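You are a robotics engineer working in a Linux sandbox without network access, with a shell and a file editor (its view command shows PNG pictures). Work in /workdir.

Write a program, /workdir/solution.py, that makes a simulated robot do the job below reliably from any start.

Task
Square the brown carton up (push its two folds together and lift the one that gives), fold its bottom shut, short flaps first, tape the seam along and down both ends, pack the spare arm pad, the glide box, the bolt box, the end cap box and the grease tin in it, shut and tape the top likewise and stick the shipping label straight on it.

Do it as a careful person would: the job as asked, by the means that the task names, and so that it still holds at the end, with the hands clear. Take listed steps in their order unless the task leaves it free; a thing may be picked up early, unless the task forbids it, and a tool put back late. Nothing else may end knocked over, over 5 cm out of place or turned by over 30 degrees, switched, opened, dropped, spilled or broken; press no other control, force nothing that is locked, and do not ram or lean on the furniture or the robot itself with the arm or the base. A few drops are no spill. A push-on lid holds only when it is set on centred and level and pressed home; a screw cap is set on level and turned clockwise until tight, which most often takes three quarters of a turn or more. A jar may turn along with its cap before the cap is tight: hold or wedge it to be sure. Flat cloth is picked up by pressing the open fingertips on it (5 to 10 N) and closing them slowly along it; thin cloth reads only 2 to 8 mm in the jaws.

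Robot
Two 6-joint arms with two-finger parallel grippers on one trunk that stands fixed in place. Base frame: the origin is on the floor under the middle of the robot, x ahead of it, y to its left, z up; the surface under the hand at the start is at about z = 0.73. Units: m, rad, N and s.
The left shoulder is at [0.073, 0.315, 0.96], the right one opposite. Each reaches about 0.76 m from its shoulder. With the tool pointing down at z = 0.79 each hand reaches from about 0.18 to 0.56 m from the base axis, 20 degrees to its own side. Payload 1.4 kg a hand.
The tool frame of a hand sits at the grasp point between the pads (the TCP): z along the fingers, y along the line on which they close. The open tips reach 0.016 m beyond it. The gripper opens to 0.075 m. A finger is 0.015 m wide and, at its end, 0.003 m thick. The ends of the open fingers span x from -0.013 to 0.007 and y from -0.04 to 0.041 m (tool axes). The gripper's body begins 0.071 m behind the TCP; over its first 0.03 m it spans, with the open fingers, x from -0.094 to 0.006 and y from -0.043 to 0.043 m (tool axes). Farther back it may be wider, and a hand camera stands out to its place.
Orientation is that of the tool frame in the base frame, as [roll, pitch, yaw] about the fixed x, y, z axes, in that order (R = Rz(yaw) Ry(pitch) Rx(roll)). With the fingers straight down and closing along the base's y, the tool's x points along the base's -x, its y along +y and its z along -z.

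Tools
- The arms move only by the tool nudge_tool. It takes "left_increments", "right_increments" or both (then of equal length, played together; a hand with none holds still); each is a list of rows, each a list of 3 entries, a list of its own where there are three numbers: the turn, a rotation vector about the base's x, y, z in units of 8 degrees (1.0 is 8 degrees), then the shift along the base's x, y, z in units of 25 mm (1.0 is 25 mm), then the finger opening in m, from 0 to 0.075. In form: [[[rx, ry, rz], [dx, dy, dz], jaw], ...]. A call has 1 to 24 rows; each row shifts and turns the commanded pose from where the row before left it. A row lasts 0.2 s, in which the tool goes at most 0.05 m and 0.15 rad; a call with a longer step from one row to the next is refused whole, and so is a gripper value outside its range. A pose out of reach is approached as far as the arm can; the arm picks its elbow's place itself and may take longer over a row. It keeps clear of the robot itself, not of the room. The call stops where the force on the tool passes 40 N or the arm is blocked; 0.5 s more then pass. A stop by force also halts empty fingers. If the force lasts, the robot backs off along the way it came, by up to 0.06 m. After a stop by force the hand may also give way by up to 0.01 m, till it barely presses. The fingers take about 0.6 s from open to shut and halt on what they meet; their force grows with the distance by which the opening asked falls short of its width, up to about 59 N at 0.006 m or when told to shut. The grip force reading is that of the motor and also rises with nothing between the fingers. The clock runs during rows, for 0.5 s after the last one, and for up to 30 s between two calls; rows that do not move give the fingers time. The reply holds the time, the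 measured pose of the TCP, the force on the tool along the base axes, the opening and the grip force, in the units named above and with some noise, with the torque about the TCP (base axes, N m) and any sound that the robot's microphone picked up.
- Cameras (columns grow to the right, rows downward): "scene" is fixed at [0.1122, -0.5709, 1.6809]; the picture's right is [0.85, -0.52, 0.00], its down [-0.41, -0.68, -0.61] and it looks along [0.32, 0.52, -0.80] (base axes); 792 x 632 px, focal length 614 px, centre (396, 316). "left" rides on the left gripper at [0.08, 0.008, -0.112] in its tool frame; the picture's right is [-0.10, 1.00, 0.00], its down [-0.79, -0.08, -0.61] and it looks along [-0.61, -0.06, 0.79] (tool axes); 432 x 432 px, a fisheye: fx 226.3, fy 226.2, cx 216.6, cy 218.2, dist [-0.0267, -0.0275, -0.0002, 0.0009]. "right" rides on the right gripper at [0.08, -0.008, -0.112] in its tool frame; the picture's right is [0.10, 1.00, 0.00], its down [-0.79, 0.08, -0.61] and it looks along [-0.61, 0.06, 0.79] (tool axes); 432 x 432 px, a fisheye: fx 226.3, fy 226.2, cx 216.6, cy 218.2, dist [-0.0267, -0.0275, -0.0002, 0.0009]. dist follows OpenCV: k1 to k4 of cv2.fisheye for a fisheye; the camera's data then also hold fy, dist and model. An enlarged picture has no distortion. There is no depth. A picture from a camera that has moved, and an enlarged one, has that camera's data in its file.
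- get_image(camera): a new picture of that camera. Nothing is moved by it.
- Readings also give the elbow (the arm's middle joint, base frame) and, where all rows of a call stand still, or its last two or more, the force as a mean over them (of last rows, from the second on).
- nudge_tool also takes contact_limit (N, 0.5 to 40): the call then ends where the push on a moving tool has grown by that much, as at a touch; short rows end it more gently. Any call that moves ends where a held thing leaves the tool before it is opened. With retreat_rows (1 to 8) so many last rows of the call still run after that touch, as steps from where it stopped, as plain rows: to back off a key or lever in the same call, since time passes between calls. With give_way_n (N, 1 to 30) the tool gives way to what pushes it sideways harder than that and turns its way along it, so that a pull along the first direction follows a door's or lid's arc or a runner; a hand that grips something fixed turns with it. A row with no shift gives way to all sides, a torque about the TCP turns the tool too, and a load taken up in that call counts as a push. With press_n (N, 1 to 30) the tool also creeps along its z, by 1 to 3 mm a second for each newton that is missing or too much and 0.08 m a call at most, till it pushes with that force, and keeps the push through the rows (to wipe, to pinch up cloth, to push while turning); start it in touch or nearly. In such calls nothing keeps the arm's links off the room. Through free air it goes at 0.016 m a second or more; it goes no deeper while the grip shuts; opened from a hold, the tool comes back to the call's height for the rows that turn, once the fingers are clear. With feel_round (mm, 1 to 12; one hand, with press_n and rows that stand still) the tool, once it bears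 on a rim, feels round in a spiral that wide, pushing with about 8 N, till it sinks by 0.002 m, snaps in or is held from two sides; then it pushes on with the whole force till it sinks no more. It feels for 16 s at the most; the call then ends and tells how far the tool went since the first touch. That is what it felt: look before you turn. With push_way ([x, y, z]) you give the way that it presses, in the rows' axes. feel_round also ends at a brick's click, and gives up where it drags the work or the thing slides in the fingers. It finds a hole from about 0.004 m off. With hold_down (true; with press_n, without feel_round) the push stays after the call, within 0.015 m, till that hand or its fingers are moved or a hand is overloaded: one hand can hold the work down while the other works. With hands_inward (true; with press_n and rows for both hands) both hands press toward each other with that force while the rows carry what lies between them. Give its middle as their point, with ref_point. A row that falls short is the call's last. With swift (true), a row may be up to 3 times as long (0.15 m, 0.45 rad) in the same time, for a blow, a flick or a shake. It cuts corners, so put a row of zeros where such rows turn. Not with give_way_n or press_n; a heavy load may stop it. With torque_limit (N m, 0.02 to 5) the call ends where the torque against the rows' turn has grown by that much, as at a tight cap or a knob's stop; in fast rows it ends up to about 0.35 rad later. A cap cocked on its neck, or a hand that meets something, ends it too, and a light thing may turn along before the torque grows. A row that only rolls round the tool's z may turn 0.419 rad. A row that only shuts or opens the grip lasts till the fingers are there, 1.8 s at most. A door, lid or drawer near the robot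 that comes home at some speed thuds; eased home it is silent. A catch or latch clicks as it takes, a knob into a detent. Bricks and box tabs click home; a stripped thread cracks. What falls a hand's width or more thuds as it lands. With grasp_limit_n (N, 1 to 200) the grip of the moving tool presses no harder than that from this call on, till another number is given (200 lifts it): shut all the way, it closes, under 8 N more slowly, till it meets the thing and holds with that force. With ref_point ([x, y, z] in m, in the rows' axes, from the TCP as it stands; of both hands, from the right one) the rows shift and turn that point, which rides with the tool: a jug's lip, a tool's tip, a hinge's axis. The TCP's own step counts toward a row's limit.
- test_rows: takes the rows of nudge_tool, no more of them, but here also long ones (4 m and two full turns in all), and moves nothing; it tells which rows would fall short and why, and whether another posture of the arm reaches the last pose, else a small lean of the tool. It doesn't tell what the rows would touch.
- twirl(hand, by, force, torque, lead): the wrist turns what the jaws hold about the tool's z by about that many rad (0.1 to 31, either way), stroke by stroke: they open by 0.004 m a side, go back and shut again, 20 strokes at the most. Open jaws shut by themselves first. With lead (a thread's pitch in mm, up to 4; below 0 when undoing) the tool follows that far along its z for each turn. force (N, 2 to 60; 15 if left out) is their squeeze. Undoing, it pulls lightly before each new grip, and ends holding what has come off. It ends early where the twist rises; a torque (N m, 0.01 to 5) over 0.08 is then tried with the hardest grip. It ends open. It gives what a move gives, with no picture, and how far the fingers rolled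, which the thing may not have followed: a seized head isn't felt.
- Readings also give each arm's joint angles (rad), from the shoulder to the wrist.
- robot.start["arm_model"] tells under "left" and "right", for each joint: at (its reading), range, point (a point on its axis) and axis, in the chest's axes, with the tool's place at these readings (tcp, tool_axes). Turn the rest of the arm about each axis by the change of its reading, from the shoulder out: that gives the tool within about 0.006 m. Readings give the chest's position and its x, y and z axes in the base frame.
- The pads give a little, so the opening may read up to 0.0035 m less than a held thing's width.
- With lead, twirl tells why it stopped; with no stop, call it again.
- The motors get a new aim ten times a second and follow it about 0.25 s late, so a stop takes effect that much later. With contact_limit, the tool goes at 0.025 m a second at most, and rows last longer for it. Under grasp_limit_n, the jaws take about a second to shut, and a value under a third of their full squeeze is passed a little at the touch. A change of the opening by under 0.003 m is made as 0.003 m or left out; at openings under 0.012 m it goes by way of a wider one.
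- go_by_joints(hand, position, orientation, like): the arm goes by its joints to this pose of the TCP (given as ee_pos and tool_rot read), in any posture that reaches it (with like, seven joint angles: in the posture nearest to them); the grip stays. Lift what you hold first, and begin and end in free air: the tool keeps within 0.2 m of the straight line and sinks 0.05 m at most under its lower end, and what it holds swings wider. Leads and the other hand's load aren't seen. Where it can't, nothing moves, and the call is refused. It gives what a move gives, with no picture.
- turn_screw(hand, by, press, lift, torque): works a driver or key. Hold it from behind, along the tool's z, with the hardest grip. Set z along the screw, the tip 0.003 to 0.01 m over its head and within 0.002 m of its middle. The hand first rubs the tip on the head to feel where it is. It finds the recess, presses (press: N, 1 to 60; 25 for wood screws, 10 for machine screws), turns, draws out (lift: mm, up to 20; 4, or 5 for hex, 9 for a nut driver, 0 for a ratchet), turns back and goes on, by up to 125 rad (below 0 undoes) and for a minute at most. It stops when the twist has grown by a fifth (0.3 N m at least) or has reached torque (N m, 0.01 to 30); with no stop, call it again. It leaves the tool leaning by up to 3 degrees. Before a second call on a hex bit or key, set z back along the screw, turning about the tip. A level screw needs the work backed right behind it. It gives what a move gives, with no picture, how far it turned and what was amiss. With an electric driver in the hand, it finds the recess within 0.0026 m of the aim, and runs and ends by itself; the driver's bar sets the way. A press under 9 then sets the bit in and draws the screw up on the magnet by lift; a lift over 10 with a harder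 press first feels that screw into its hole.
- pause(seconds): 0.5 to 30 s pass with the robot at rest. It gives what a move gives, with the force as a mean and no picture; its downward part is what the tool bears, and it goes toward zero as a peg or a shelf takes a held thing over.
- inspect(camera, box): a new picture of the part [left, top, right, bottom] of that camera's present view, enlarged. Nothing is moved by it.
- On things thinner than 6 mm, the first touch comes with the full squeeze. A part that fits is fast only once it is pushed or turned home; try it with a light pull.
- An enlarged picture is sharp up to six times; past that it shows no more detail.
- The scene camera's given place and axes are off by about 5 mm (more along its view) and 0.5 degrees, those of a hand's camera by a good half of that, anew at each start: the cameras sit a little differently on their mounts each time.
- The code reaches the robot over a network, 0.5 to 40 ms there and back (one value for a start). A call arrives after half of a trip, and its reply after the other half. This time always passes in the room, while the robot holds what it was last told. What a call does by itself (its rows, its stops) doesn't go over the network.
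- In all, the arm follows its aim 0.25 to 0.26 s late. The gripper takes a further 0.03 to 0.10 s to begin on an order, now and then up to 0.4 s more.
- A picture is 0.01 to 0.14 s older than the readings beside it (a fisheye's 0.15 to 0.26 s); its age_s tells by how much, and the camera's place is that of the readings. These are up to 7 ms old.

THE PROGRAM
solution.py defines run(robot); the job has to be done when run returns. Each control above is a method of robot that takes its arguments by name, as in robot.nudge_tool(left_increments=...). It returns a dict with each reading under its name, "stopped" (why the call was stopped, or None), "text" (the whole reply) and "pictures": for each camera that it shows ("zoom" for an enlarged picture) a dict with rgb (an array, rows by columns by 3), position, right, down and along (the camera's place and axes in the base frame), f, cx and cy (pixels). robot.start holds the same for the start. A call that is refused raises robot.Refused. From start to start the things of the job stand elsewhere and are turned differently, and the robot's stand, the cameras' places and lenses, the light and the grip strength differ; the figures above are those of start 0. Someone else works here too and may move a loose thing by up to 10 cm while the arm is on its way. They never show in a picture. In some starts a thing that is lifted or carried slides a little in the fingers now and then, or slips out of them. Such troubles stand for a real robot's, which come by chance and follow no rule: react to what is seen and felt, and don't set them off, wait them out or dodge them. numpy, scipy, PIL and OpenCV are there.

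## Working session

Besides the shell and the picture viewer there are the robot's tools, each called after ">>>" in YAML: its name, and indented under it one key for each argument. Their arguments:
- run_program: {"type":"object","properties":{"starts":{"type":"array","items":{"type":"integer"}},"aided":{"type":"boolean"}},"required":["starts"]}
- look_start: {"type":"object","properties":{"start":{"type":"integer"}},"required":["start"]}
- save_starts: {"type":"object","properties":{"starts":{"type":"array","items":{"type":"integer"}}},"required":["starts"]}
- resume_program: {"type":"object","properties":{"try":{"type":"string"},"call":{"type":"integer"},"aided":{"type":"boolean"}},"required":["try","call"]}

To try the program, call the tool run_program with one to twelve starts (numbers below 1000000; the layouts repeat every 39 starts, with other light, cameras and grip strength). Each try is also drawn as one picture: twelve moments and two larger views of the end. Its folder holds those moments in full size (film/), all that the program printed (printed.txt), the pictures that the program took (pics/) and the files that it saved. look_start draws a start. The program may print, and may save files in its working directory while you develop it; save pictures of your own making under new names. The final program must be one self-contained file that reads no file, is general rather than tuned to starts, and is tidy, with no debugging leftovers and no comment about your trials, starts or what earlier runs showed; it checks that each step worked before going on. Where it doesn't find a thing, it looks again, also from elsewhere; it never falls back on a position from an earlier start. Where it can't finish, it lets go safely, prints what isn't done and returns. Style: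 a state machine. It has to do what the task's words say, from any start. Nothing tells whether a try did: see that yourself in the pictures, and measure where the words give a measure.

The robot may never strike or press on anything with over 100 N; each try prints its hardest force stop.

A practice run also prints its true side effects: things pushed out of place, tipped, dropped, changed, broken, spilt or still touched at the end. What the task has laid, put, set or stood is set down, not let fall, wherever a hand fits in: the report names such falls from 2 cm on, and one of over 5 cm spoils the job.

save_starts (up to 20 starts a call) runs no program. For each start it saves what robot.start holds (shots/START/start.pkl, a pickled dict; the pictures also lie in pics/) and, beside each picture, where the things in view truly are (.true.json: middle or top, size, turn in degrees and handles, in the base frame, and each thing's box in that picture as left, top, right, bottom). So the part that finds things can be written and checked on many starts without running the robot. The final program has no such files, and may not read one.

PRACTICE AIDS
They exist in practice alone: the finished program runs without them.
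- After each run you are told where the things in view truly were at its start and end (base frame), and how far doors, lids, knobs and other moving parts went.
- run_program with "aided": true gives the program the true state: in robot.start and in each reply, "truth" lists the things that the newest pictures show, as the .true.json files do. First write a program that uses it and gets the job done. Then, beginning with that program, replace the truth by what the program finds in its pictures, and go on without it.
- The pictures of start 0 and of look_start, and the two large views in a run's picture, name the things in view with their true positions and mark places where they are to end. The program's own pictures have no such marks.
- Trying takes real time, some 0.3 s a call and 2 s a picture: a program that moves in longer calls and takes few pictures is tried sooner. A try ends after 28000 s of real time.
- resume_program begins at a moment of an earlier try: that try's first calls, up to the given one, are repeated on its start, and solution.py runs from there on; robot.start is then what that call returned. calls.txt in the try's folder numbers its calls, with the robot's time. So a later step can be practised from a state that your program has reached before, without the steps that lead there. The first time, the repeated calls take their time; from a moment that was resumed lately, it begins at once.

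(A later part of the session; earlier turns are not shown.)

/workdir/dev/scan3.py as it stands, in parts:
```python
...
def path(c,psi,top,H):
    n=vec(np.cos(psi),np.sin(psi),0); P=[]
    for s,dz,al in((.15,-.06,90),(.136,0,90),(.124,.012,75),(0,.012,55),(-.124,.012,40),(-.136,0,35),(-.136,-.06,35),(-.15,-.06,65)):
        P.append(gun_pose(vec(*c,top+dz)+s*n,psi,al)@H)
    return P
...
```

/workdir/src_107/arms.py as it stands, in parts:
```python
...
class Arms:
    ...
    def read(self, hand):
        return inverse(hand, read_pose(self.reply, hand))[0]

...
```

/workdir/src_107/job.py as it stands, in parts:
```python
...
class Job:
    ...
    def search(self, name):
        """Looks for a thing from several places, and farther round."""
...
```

View /workdir/view/m.png

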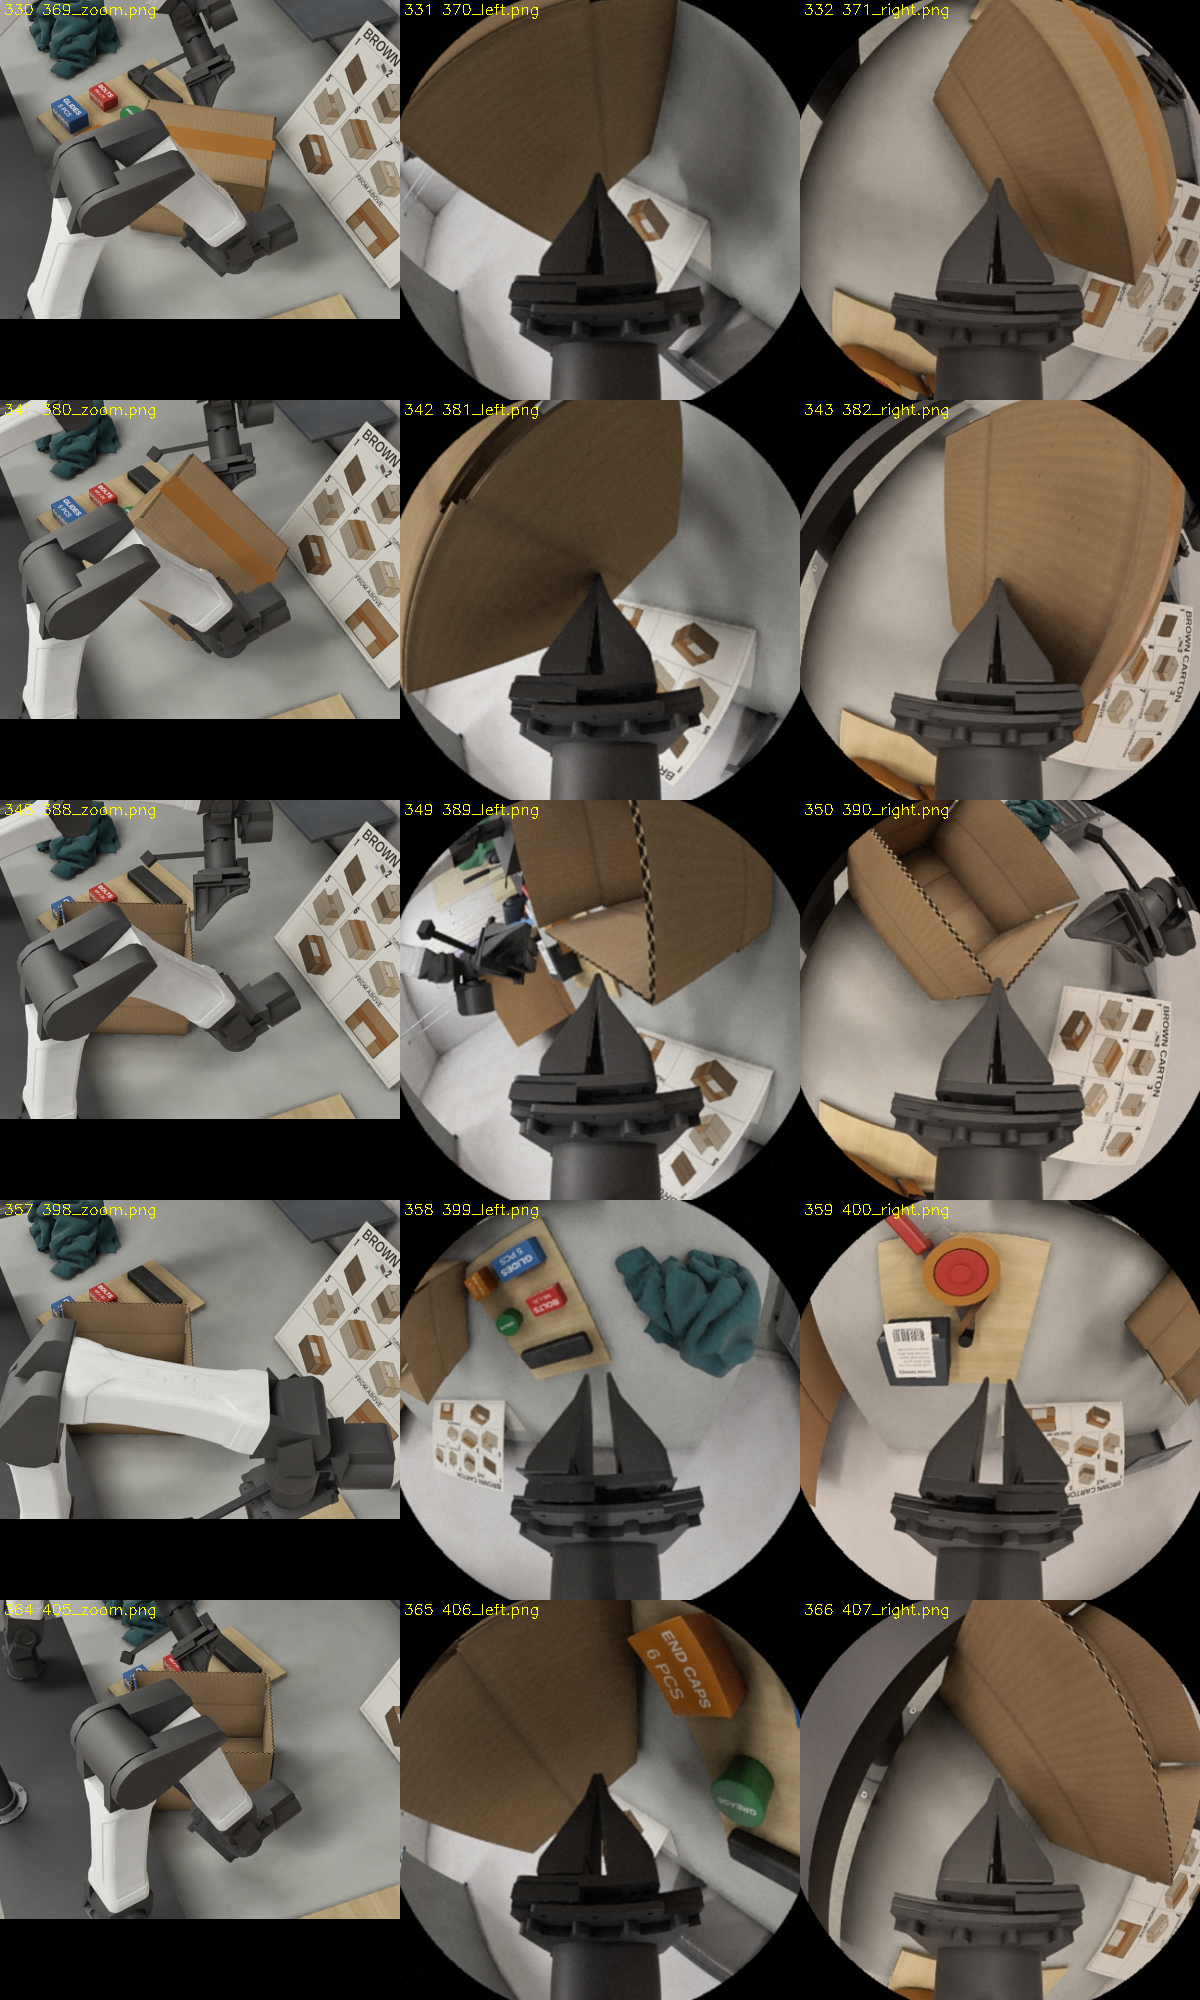

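```bash
cd /workdir && grep -l "slipped out of the hands\|didn't turn over" runs/*/printed.txt; for r in runs/09[1-9]* runs/10[0-8]*; do n=$(grep -c "pause" $r/calls.txt); echo -n "$(basename $r):$n "; done; echo; grep -n "def lean" -A28 src/eyes.py
```

```text
runs/104_start43/printed.txt
runs/108_start28/printed.txt
091_start39:5 091_start40:6 091_start41:8 091_start45:6 091_start48:5 091_start52:5 091_start57:5 091_start58:9 092_start81:6 092_start82:7 092_start83:6 092_start85:6 092_start86:6 092_start88:5 092_start89:5 092_start90:5 094_start82:3 095_start82:7 096_start82:4 097_start58:5 097_start82:7 098_start79:8 098_start80:8 098_start91:8 098_start92:6 098_start93:6 098_start94:5 098_start95:6 098_start96:9 100_start96:9 101_start20:7 101_start21:5 101_start22:5 101_start23:7 101_start24:8 101_start25:5 101_start26:6 101_start27:5 103_start20:8 104_start43:10 104_start44:5 104_start46:6 104_start47:6 104_start50:5 104_start53:5 104_start54:9 104_start56:5 105_start121:6 105_start125:5 105_start132:5 105_start59:5 105_start61:6 105_start63:5 105_start64:6 105_start66:6 106_start118:5 106_start119:6 106_start122:5 106_start124:5 106_start129:6 106_start133:5 106_start136:8 106_start143:5 107_start117:5 107_start120:7 107_start123:6 107_start126:5 107_start127:7 107_start130:5 107_start134:5 107_start138:6 108_start28:7 108_start29:7 108_start30:6 108_start31:6 108_start32:5 
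201:    def lean(self, height, views):
202-        """How far from upright the carton is that hangs between the fingertips, which are so high over its bottom."""
203-        left, right = map(self.arms.tip, HANDS)
204-        pivot = tool((left + right) / 2, np.cross(left - right, np.cross(Z, left - right)), left - right)
205-        shape = Carton(shift(-height * Z), ON_BOTTOM, np.pi / 2, np.zeros(4)).parts()
206-        found = [self.adjust(shape, pivot @ turn(a * DEG * X), (0.005, 0.01, 0.01, 0.15, 0.06, 0.06), views, 'carton')
207-                 for a in range(-135, 31, 15)]
208-        pose, met = max(found, key=lambda pair: pair[1])
209-        note('lean', met=[m for _, m in found], leans=[np.arccos(p[2, 2]) / DEG for p, _ in found], best=np.arccos(pose[2, 2]) / DEG, at=(inv(pivot) @ pose)[:3, 3] * 1000, carton=self.carton, views=views)  # dev
210-        return np.arccos(pose[2, 2])
211-
212-    def tape_on_top(self, views):
213-        """Whether the standing carton's taped end is up; if it isn't, the pictures show its inside there."""
214-        seam = apply(raised(self.carton.place, 2 * CREASES[0] + FLAP + CARD), np.linspace(-0.1 * Y, 0.1 * Y, 40))
215-        tints = np.vstack([tints[free] for tints, free in (view.sample(view.project(seam)) for view in views)])
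216-        return 2 * likeness(tints, AMBER).sum() > likeness(tints, BROWN).sum()
217-
218-    def adjust(self, shape, pose, sigma, views, but=None, spreads=SPREADS):
219-        """The pose near a guess at which a shape agrees best with the pictures; sigma goes by the guess's own axes."""
220-        cameras = [view.pose for view in views]
221-        x, met = fit(lambda x: (placed(nudged(pose, x), shape), cameras), np.zeros(6), np.add(sigma, 1e-5), views,
222-                     self.parts(but), spreads, 0.006)
223-        return nudged(pose, x), met
224-
225-    def on_board(self, board, pose):
226-        return within(self.things[board], 2 * SHAPES[board][0].half[:2], pose)
227-
228-    def in_carton(self, pose):
229-        return self.carton.stance == ON_BOTTOM and within(self.carton.place, (WIDTH, LENGTH), pose)
```

```bash
cd /workdir && cat src/arms.py
```

```text
# ---------------------------------------------------------------- moving

STIFFNESS = vec(80, 80, 80, 9.6, 9.6, 9.6)
FRICTION = vec(0.006, 0.021, 0.0165, 0.017, 0.02, 0.014)
# The bar that the arms stand on, and the robot's mast.
TRUNK = [box(shift(-0.09, 0, 0.845), (0.47, 1.0, 0.13), GREY), disc(shift(-0.05, 0, 1.2), 0.1, 0.8, GREY)]
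FIXED = TRUNK + [box(shift(0.75, 0, TABLE - 0.05), (1.0, 3.0, 0.1), GREY)]
ROOM, ELBOW_BENT = 0.025, vec(0, 0, 0.36, 0, 0, 0)


class Trouble(Exception):
    """A step didn't go as it should."""


def find_way(start, end, allowed):
    """A short row of postures from start to end over allowed ones, found by growing a tree from each; or none."""
    def free(a, b):
        return all(map(allowed, np.linspace(b, a, int(np.abs(b - a).max() / 0.06) + 2)[:-1]))

    def nearest(tree, angles):
        return min(tree, key=lambda way: np.abs(way[-1] - angles).sum())

    if free(start, end):
        return [start, end]
    chance, trees = np.random.default_rng(0), ([[start]], [[end]])
    for k in range(1500):
        aim = np.clip(start + chance.random() * (end - start) + chance.normal(0, 0.6, 6), JOINT_LOW + ELBOW_BENT + 0.1, JOINT_HIGH - 0.1)
        way = nearest(trees[k % 2], aim)
        angles = way[-1] + (aim - way[-1]) * min(1, chance.uniform(0.05, 0.35) / np.abs(aim - way[-1]).max())
        if free(way[-1], angles):
            trees[k % 2].append(way + [angles])
            back = nearest(trees[1 - k % 2], angles)
            if free(angles, back[-1]):
                break
    else:
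        return []
    way = (way + [angles] + back[::-1])[::-1 if k % 2 else 1]
    for _ in range(40):
        i, j = np.sort(chance.choice(len(way) - 1, 2, replace=False))
        a, b = (way[n] + chance.random() * (way[n + 1] - way[n]) for n in (i, j))
        if free(a, b):
            way = way[:i + 1] + [a, b] + way[j + 1:]
    short = way[:1]
    while len(way) > 1:
        way = way[max(n for n in range(1, len(way)) if n == 1 or free(way[0], way[n])):]
        short.append(way[0])
    return short


def stretched(poses, count):
    """So many poses along a row of them, after the first."""
    marks = np.linspace(0, len(poses) - 1.000001, count + 1)[1:]
    return [blend(poses[int(mark)], poses[int(mark) + 1], mark % 1) for mark in marks]


class Arm:
    """One arm: how its readings stray from the truth, what it was last told, and what it bears."""

    def __init__(self, hand, reply):
        self.hand, self.side = hand, SIDE[hand]
        self.stray, self.friction = np.zeros(9), np.array([FRICTION, FRICTION])
        self.jaw, self.held, self.point, self.lost = 0.075, None, TIP * Z, False
        self.start_over(reply)

    def start_over(self, reply):
        self.told = read_pose(reply, self.hand)
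        self.goal = self.true_pose(inverse(self.hand, self.told)[0], self.stray)
        self.lead, self.push = np.zeros(6), np.zeros(3)

    def lag(self):
        """How far friction keeps each joint behind its aim, after the way it went last."""
        return self.lead * np.where(self.lead > 0, *self.friction)

    def true_pose(self, angles, stray):
        """Where the tool is when the joints read these angles; stray holds six joint offsets and a shift."""
        return shift(stray[6:]) @ forward(self.hand, angles + stray[:6])[0]

    def set_stray(self, stray):
        self.goal, self.stray = self.true_pose(self.angles(self.goal)[0], stray), stray

    def angles(self, pose):
        """The joint readings at which the tool truly has this pose, and their margin to the joints' ends."""
        true, margin = inverse(self.hand, shift(-self.stray[6:]) @ pose)
        angles = true - self.stray[:6]
        return angles, min(margin, (angles - JOINT_LOW).min(), (JOINT_HIGH - angles).min())

    def margin(self, pose):
        return self.angles(pose)[1]

    def ease(self, pose, others=()):
        """How well a pose is within reach: by its margin to the joints' ends and by the room for all but the fingers."""
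        angles, margin = self.angles(pose)
        return min(margin, 4 * clearance(arm_balls(self.hand, angles, 0)[UPPER_BALLS:ARM_BALLS + len(PALM)], [*TRUNK, *others]))

    def easiest(self, make, options, margin=0.1):
        """The first option for which make gives poses well within reach, or else the one nearest to that. A much later
        option isn't worth a slight gain."""
        margins = []
        for option in options:
            margins.append(min(map(self.ease, np.reshape(make(option), (-1, 4, 4)))))
            if margins[-1] >= margin:
                break
        return options[int(np.argmax(np.minimum(margins, margin) - 0.002 * np.arange(len(margins))))]

    def eased(self, make, options=range(0, 60, 2), margin=0.1):
        """The pose that make gives for the easiest option."""
        return make(self.easiest(make, options, margin))

    def unrolled(self, pose):
        """A pose rolled back about the fingers, if need be, till the wrist is well off the end of its roll."""
        roll = self.angles(pose)[0][5]
        return pose @ turn((np.clip(roll, JOINT_LOW[5] + 0.14, JOINT_HIGH[5] - 0.14) - roll) * Z)

    def above(self, pose, height):
        return self.leant(raised(pose, height), 0.1, 50)

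    def leant(self, pose, margin, most):
        """A pose leaning toward the shoulder about the working point, by as few degrees as give that margin."""
        if self.margin(pose) >= margin:
            return pose
        point = apply(pose, self.point)
        axis = unit(np.cross(point - SHOULDER[self.hand], Z))
        return self.eased(lambda lean: turn(lean * DEG * axis, point) @ pose, np.arange(0, most, 1), margin)

    def balls(self, angles, jaw, loaded=True):
        balls = arm_balls(self.hand, angles + self.stray[:6], jaw) + np.r_[self.stray[6:], 0]
        if self.held and loaded:
            balls = np.vstack([balls, moved(self.true_pose(angles, self.stray) @ self.held.pose, self.held.balls)])
        return balls

    def sag(self, angles, push):
        """How far the soft joints give under a push and under the weight of what is held."""
        pose, points, axes = forward(self.hand, angles + self.stray[:6])
        torque = np.cross(axes, apply(pose, self.point) - points) @ push
        if self.held:
            torque += np.cross(axes, (pose @ self.held.pose)[:3, 3] - points) @ Z * self.held.weight
        return torque / STIFFNESS

    def route(self, goal, jaw, obstacles, other_arm=None):
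        """Poses, a row apart, that take the arm to a goal with room to spare; none if no way is found."""
        def gaps(angles):
            balls = self.balls(angles, min(jaw, self.jaw))
            return vec(clearance(balls[UPPER_BALLS:], obstacles + FIXED), ball_gap(balls[:UPPER_BALLS], balls[ARM_BALLS:]),
                       1 if other_arm is None else ball_gap(balls, other_arm))

        def roomy(angles, room=ROOM):
            need = np.min([gap + 0.04 * np.abs(angles - end).max() for end, gap in zip(ends, end_gaps)], 0)
            return (gaps(angles) > np.minimum(need, room) - 0.004).all()

        ends = [self.angles(pose)[0] for pose in (self.goal, goal)]
        end_gaps = [gaps(end) for end in ends]
        way, poses = find_way(*ends, roomy) or find_way(*ends, lambda angles: roomy(angles, 0.6 * ROOM)), []
        for a, b in zip(way, way[1:]):
            fine = [self.true_pose(angles, self.stray) for angles in np.linspace(a, b, 9)]
            count = max(pieces_between(p, q, 0.04 / 8, 0.135 / 8) for p, q in zip(fine, fine[1:]))
            poses += [self.true_pose(angles, self.stray) for angles in np.linspace(a, b, count + 1)[1:]]
        return poses


class Arms:
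    """Moves both arms in true coordinates, making up for their stray, friction and softness."""

    def __init__(self, robot):
        self.robot, self.reply = robot, robot.start
        self.arm = {hand: Arm(hand, robot.start) for hand in HANDS}

    def __getitem__(self, hand):
        return self.arm[hand]

    def call(self, name, **arguments):
        try:
            self.reply = getattr(self.robot, name)(**arguments)
        except self.robot.Refused as refusal:
            raise Trouble(f'{name} was refused: {refusal}') from refusal

    def heard(self):
        return str(self.reply.get('heard') or '')

    def read(self, hand):
        return inverse(hand, read_pose(self.reply, hand))[0]

    def pose(self, hand):
        return self[hand].true_pose(self.read(hand), self[hand].stray)

    def tip(self, hand):
        return apply(self.pose(hand), self[hand].point)

    def opening(self, hand):
        return self.reply[hand + '_opening']

    def force(self, hand):
        """The push of a hand at rest, reckoned from how far its joints lag their aim."""
        arm, angles = self[hand], self.read(hand)
        lag = inverse(hand, arm.told)[0] - angles - arm.lag() - arm.sag(angles, np.zeros(3))
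        give = np.column_stack([arm.sag(angles, way) - arm.sag(angles, 0 * way) for way in np.eye(3)])
        return np.linalg.lstsq(give / FRICTION[:, None], lag / FRICTION, rcond=None)[0]

    def play(self, paths, jaws=None, pushes=None, rest=2, **options):
        """Takes each hand through its poses, a row each; jaws and pushes are one value, or a list of one for each."""
        count = max(map(len, paths.values()))
        aims = {hand: self.aims(self[hand], path, (jaws or {}).get(hand), (pushes or {}).get(hand), count, rest)
                for hand, path in paths.items()}
        rows = {hand: [] for hand in paths}
        for k in range(count + rest):
            pieces = max(pieces_between(self[hand].told, aims[hand][k][0], 0.049, 0.148) for hand in paths)
            for hand in paths:
                arm, (aim, jaw) = self[hand], aims[hand][k]
                spin = rotvec(aim[:3, :3] @ arm.told[:3, :3].T) / (8 * DEG * pieces)
                rows[hand] += [[spin.tolist(), ((aim - arm.told)[:3, 3] / (0.025 * pieces)).tolist(), jaw]] * pieces
                arm.told, arm.jaw = aim, jaw
        total = len(rows[hand])
        for part in np.array_split(np.arange(total), -(-total // 24)):
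            self.call('nudge_tool', **{hand + '_increments': [rows[hand][k] for k in part] for hand in rows}, **options)
            shortfalls = [float(length) for length in re.findall(r'short by ([\d.]+) m', self.reply['text'])]
            # A stop changes the command of an idle arm too.
            upset = HANDS if self.reply['stopped'] else paths if shortfalls else ()
            for hand in upset:
                self[hand].lost = True
            if self.reply['stopped'] or max(shortfalls, default=0) > 0.006:
                for hand in upset:
                    self[hand].start_over(self.reply)
                raise Trouble(self.reply['stopped'] or 'a hand fell short of its place')

    @staticmethod
    def aims(arm, path, jaw, push, count, rest):
        """What the arm must be told, row by row, so that it follows a path with a push."""
        jaws = np.atleast_1d(arm.jaw if jaw is None else jaw)
        pushes = np.atleast_2d(arm.push if push is None else push)
        if len(pushes) == 1:
            pushes = np.linspace(arm.push, pushes[0], min(count, 4) + 1)[1:]
        last, aims = arm.angles(arm.goal)[0], []
        for k in range(count + rest):
            arm.goal, arm.push = path[min(k, len(path) - 1)], pushes[min(k, len(pushes) - 1)]
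            arm.goal = arm.leant(arm.goal, 0.03, 12)
            angles = arm.angles(arm.goal)[0]
            arm.lead, last = np.clip(arm.lead + (angles - last) / 0.004, -1, 1), angles
            aim = angles + arm.lag() + arm.sag(angles, arm.push)
            aim = np.clip(aim, JOINT_LOW + ELBOW_BENT + 0.004, JOINT_HIGH - 0.004)
            aims.append((forward(arm.hand, aim)[0], float(jaws[min(k, len(jaws) - 1)])))
        return aims

    def move(self, goals, step=0.03, **rest):
        """Takes each hand straight to a pose, or through a list of them, keeping pace with the other hand."""
        ways = {hand: [self[hand].goal] + (goal if isinstance(goal, list) else [goal]) for hand, goal in goals.items()}
        paths = {hand: [] for hand in ways}
        for k in range(1, max(map(len, ways.values()))):
            legs = {hand: (way[min(k - 1, len(way) - 1)], way[min(k, len(way) - 1)]) for hand, way in ways.items()}
            count = max(pieces_between(a, b, step, 0.12) for a, b in legs.values())
            for hand, (a, b) in legs.items():
                paths[hand] += [blend(a, b, (i + 1) / count) for i in range(count)]
        self.play(paths, **rest)

    def stay(self, rows=1, jaws=None, pushes=None, **options):
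        """Changes the jaws or the pushes where the hands stand."""
        self.play({hand: [self[hand].goal] * rows for hand in {**(jaws or {}), **(pushes or {})}}, jaws, pushes, **options)

    def ease_off(self, *hands):
        """Takes the pushes off, and lets the hands stay where they have got to."""
        self.play({hand: [self.pose(hand)] * 2 for hand in hands}, pushes={hand: 0 * Z for hand in hands}, rest=0)

    def wait(self, seconds):
        self.call('pause', seconds=seconds)

    def settle(self, *hands):
        """Takes out what friction has left of the way, in free air."""
        for _ in range(2):
            paths = {}
            for hand in hands:
                arm = self[hand]
                error = arm.angles(arm.goal)[0] - self.read(hand)
                off = np.abs(error) > 0.005
                if off.any():
                    learnt = off * error * np.array([arm.lead == 1, arm.lead == -1]) * arm.lead
                    arm.friction = np.clip(arm.friction + learnt, -0.01, 0.05)
                    arm.lead = np.where(off, np.sign(error), arm.lead)
                    paths[hand] = [arm.goal]
            if paths:
                self.play(paths)

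    def anchor(self, hand):
        """Makes the arm's command known again after a stop, by naming the present pose outright."""
        arm, reply = self[hand], self.reply
        self.call('go_by_joints', hand=hand, position=reply[hand + '_ee_pos'], orientation=reply[hand + '_tool_rot'],
                  like=reply[hand + '_joint angles'])
        arm.start_over(reply)
        arm.lost = False

    def plan(self, goals, obstacles, jaws):
        """Ways through free air to poses, round whatever is in the way: one set if the hands can go together, else
        one for each in turn. None if no way is found."""
        def balls(hand, pose):
            return self[hand].balls(self[hand].angles(pose)[0], min(jaws[hand], self[hand].jaw))

        ends = {hand: (self[hand].goal, goals.get(hand, self[hand].goal)) for hand in HANDS}
        ways = {hand: self[hand].route(ends[hand][1], jaws[hand], obstacles) for hand in HANDS}
        if not all(ways.values()):
            return None
        count = max(map(len, ways.values()))
        ways = {hand: stretched([self[hand].goal] + way, count) for hand, way in ways.items()}
        need = min(ROOM, *(ball_gap(*map(balls, HANDS, pair)) for pair in zip(*ends.values()))) - 0.004
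        if all(ball_gap(*map(balls, HANDS, pair)) > need for pair in zip(*ways.values())):
            return [{hand: ways[hand] for hand in goals}]
        for one, other in (HANDS, HANDS[::-1]):
            ways = {one: self[one].route(ends[one][1], jaws[one], obstacles, balls(other, ends[other][0])),
                    other: self[other].route(ends[other][1], jaws[other], obstacles, balls(one, ends[one][1]))}
            if all(ways.values()):
                return [{hand: way} for hand, way in ways.items() if hand in goals]
        return None

    def travel(self, goals, obstacles, jaws=None):
        """Takes the hands through free air to poses, and tells whether a way was found."""
        if any(self[hand].margin(goal) < -0.05 for hand, goal in goals.items()):
            raise Trouble("a hand can't reach its place")
        jaws = {hand: (jaws or {}).get(hand, self[hand].jaw) for hand in HANDS}
        legs = self.plan(goals, obstacles, jaws)
        for ways in legs or ():
            self.follow(ways, jaws)
        return bool(legs)

    def follow(self, ways, jaws):
        """Plays ways through free air; jaws close before them and open after them. There an arm that was stopped
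        earlier learns its command anew."""
        for hand in ways:
            self[hand].friction = (self[hand].friction + FRICTION) / 2
        self.play({hand: [self[hand].goal] * 2 + way for hand, way in ways.items()},
                  {hand: [min(jaws[hand], self[hand].jaw)] * (1 + len(way)) + [jaws[hand]] for hand, way in ways.items()})
        for hand, way in ways.items():
            if self[hand].lost:
                self.anchor(hand)
                self.move({hand: way[-1]})
```

```bash
cd /workdir && cat runs/104_start43/printed.txt | cut -c1-200 | tail; for r in runs/09[1-8]* runs/10[0-7]*; do [ -f $r/log.txt ] && echo "$(basename $r): $(grep ' lean ' $r/log.txt | sed 's/.*best \([0-9.]*\).* at \(.*\) carton.*/\1 \2/' | cut -c1-40 | tr '\n' '|')"; done | cut -c1-200
```

```text
turn_gun: stopped in row 2 (right hand): the force on the tool passed its limit at 40 N (the readings are from after the stop); the commanded pose is now the measured one
turn_over: the carton didn't turn over
pack: the jaws don't get round the spare arm pad
pack: the jaws don't get round the end cap box
The job is done.
091_start39: 343 lean met [0.16 0.12 0.13 0.16 0.13 0|
091_start40: 380 lean met [0.11 0.12 0.10 0.14 0.17 0|
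091_start41: 451 lean met [0.16 0.09 0.23 0.28 0.23 0|
091_start45: 470 lean met [0.08 0.06 0.15 0.12 0.16 0|
091_start48: 344 lean met [0.11 0.08 0.09 0.16 0.20 0|
091_start52: 360 lean met [0.19 0.10 0.08 0.08 0.18 0|
091_start57: 343 lean met [0.07 0.09 0.09 0.07 0.11 0|
091_start58: 337 lean met [0.07 0.06 0.10 0.10 0.13 0|
092_start81: 346 lean met [0.20 0.08 0.16 0.18 0.23 0|
092_start82: 
092_start83: 349 lean met [0.07 0.13 0.19 0.13 0.14 0|
092_start85: 341 lean met [0.20 0.17 0.14 0.17 0.22 0|
092_start86: 334 lean met [0.14 0.10 0.17 0.16 0.22 0|
092_start88: 343 lean met [0.15 0.19 0.20 0.22 0.21 0|
092_start89: 337 lean met [0.11 0.13 0.13 0.07 0.06 0|
092_start90: 335 lean met [0.09 0.14 0.09 0.17 0.11 0|
094_start82: 
095_start82: 
096_start82: 
098_start79: 441 lean met [0.08 0.15 0.09 0.09 0.16 0|448 lean met [0.08 0.16 0.14 0.19 0.13 0|
098_start80: 345 lean met [0.14 0.12 0.18 0.23 0.30 0|
098_start91: 339 lean met [0.18 0.12 0.19 0.17 0.33 0|
098_start92: 337 lean met [0.39 0.16 0.08 0.10 0.11 0|344 lean met [0.09 0.12 0.14 0.19 0.14 0|
098_start93: 466 lean met [0.09 0.15 0.12 0.16 0.19 0|
098_start94: 340 lean met [0.08 0.13 0.11 0.15 0.14 0|
098_start95: 340 lean met [0.11 0.07 0.10 0.11 0.18 0|
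098_start96: 340 lean met [0.16 0.35 0.22 0.31 0.38 0|
100_start96: 
101_start20: 
101_start21: 371 lean met [0.08 0.15 0.17 0.19 0.15 0|
101_start22: 336 lean met [0.09 0.09 0.09 0.11 0.12 0|
101_start23: 472 lean met [0.08 0.15 0.15 0.17 0.13 0|
101_start24: 347 lean met [0.08 0.05 0.08 0.17 0.18 0|
101_start25: 339 lean met [0.16 0.22 0.16 0.17 0.17 0|
101_start26: 447 lean met [0.07 0.11 0.10 0.17 0.12 0|
101_start27: 355 lean met [0.10 0.08 0.08 0.07 0.10 0|
103_start20: 
104_start43: 385 lean met [0.09 0.11 0.13 0.11 0.06 0|418 lean met [0.16 0.12 0.07 0.13 0.18 0|
104_start44: 344 lean met [0.02 0.05 0.10 0.14 0.16 0|
104_start46: 347 lean met [0.35 0.20 0.08 0.06 0.11 0|354 lean met [0.11 0.25 0.19 0.18 0.16 0|
104_start47: 359 lean met [0.11 0.14 0.13 0.13 0.12 0|
104_start50: 364 lean met [0.05 0.10 0.07 0.14 0.12 0|
104_start53: 347 lean met [0.21 0.19 0.26 0.16 0.29 0|
104_start54: 399 lean met [0.10 0.11 0.13 0.16 0.21 0|
104_start56: 346 lean met [0.23 0.17 0.12 0.18 0.24 0|
105_start121: 350 lean met [0.47 0.22 0.07 0.05 0.08 0|357 lean met [0.03 0.09 0.12 0.14 0.09 0|
105_start125: 341 lean met [0.12 0.15 0.15 0.12 0.23 0|
105_start132: 354 lean met [0.13 0.13 0.10 0.11 0.11 0|
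105_start59: 364 lean met [0.13 0.26 0.18 0.15 0.16 0|
105_start61: 416 lean met [0.15 0.18 0.16 0.17 0.24 0|
105_start63: 358 lean met [0.17 0.17 0.13 0.09 0.12 0|
105_start64: 369 lean met [0.10 0.08 0.13 0.12 0.13 0|
105_start66: 364 lean met [0.12 0.08 0.14 0.19 0.19 0|
106_start118: 346 lean met [0.12 0.09 0.08 0.13 0.14 0|
106_start119: 347 lean met [0.14 0.16 0.12 0.20 0.29 0|
106_start122: 338 lean met [0.17 0.16 0.11 0.16 0.22 0|
106_start124: 351 lean met [0.10 0.12 0.18 0.19 0.10 0|
106_start129: 484 lean met [0.07 0.04 0.08 0.12 0.12 0|
106_start133: 342 lean met [0.12 0.14 0.20 0.23 0.10 0|
106_start136: 345 lean met [0.14 0.09 0.10 0.10 0.18 0|
106_start143: 353 lean met [0.05 0.13 0.21 0.14 0.13 0|
107_start117: 347 lean met [0.23 0.24 0.12 0.21 0.24 0|
107_start120: 457 lean met [0.29 0.18 0.08 0.07 0.13 0|
107_start123: 459 lean met [0.16 0.14 0.17 0.13 0.24 0|
107_start126: 365 lean met [0.22 0.14 0.08 0.09 0.12 0|
107_start127: 621 lean met [0.15 0.10 0.15 0.13 0.18 0|
107_start130: 351 lean met [0.20 0.19 0.16 0.20 0.21 0|
107_start134: 348 lean met [0.14 0.18 0.15 0.24 0.19 0|
107_start138: 481 lean met [0.11 0.16 0.17 0.17 0.18 0|
```

```bash
cd /workdir && python3 - <<'E'
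import glob,re,os
for r in sorted(glob.glob('runs/09[1-8]*')+glob.glob('runs/10[0-7]*')):
    if not os.path.exists(r+'/log.txt'): continue
    t=open(r+'/log.txt').read()
    out=[]
    for m in re.finditer(r'^\d+ lean met.*$',t,re.M):
        b=re.search(r'best (\S+) at (\[.*?\])',m.group(0))
        out.append(b.group(1)[:5]+' '+re.sub(r'\.\d+','',b.group(2)) if b else m.group(0)[-200:])
    if out: print(os.path.basename(r),' | '.join(out))
E
grep -n "^[0-9]* \(up\|down\|lean\|STATE\|state\)" runs/104_start43/log.txt | cut -c1-420 | sed -n 1,12p; grep -n "PIVOT" src/*.py | head
```

```text
091_start39 1.72 [ 0 4. -3]
091_start40 2.52 [-4 10 3]
091_start41 9.89 [ 5 -0. -18]
091_start45 9.62 [ 1 10. 0]
091_start48 1.10 [-3 3 -0]
091_start52 23.42 [ 0 -3. 4]
091_start57 29.69 [-2 3 -3]
091_start58 5.03 [0 6. 2]
092_start81 4.73 [2. 3 0]
092_start83 32.41 [ 0 4 -0]
092_start85 14.56 [-0 2 -1. ]
092_start86 4.73 [-3 9 -1]
092_start88 5.14 [-5 11 4]
092_start89 21.52 [1 4 4]
092_start90 10.31 [-1 5. -6]
098_start79 33.63 [1 3 1] | 12.20 [-3 8 -3]
098_start80 5.18 [ 4 6 -8]
098_start91 9.93 [-3 -4 -2]
098_start92 146.3 [-2. 1 -2] | 10.77 [ 8 3 -12]
098_start93 5.28 [-3 9 -1]
098_start94 10.62 [-5 -0 0]
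098_start95 6.72 [0 2 3]
098_start96 10.79 [ 0 7 -1]
101_start21 6.62 [-4 4 2]
101_start22 9.58 [-4. 8 4]
101_start23 6.13 [-3 10 2]
101_start24 4.67 [ 2. 6 -1]
101_start25 14.61 [-2. 8 -1]
101_start26 15.07 [-1 1 6. ]
101_start27 12.81 [-1 -1 3]
104_start43 12.92 [-6 2 -7] | 18.37 [ 2 3 -0]
104_start44 2.07 [-1. 6. -3]
104_start46 140.1 [-1 0 -3] | 14.08 [ -4 10 -15]
104_start47 2.11 [-3 9 -3]
104_start50 2.93 [0 1 0]
104_start53 12.48 [-4 -5 -1]
104_start54 11.46 [-3 6 4]
104_start56 11.56 [-4 6 0]
105_start121 141.3 [-3 0 -0. ] | 14.12 [ 1 6 -4. ]
105_start125 9.58 [-1 1 2]
105_start132 9.70 [-1 10 4]
105_start59 9.42 [-4 8 1]
105_start61 4.60 [-4 11 0]
105_start63 6.02 [-0 8 0]
105_start64 10.32 [-2 0 0]
105_start66 3.01 [-3 -0 -0]
106_start118 5.48 [-0. 4 0]
106_start119 18.84 [ 0 5 -14]
106_start122 10.68 [-3 6 1]
106_start124 16.53 [-4 6 0]
106_start129 8.34 [-4 2 -0]
106_start133 18.92 [-5 -2 -3]
106_start136 14.22 [-1. 10. 0]
106_start143 19.50 [-1 8 3]
107_start117 9.44 [-1 11 1]
107_start120 31.85 [ 1 -9 -1]
107_start123 9.21 [-4 2 -3]
107_start126 17.86 [-1 -0 -0]
107_start127 16.96 [-5 0 2. ]
107_start130 13.41 [-5 9 3]
107_start134 14.14 [-4 8 4]
107_start138 9.41 [-3 8 1]
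180:385 lean met [0.09 0.11 0.13 0.11 0.06 0.15 0.14 0.12 0.12 0.23 0.34 0.40] leans [136.83 123.63 98.03 93.38 74.17 57.49 47.02 27.97 8.13 3.73 12.69 12.92] best 12.92 at [-6.2 2.8 -7.9] at 0.428 -0.033 58 open 90 flaps 92/90/91/90 err [ 7.3 24.4 -78.6] 14.9 tilt 13 open 88.4 bot 90/93/90/92 top 1/0/1/-0
192:418 lean met [0.16 0.12 0.07 0.13 0.18 0.16 0.13 0.09 0.09 0.13 0.39 0.38] leans [143.67 122.26 104.80 85.22 79.46 52.03 50.20 32.08 13.06 3.62 18.37 19.17] best 18.37 at [ 2.5 3.5 -0.2] at 0.418 -0.054 41 open 90 flaps 91/90/90/90 err [ 14.1 -10.1 -8.9] -14.4 tilt -21 open 88.4 bot 90/90/90/90 top 1/0/1/0
src/job.py:8:PIVOT, RETRIES = 0.036, 4
src/job.py:711:        grip, high = CREASES[0] + FLAP - PIVOT, 0.178
src/job.py:721:            if eyes.lean(LID + PIVOT, self.carton_views(*HANDS)) < 33 * DEG or not twist:
src/job.py:731:        arms.move({h: tips(h, goal, LID + PIVOT - 0.003, 0, 15) for h in HANDS}, 0.008)
```

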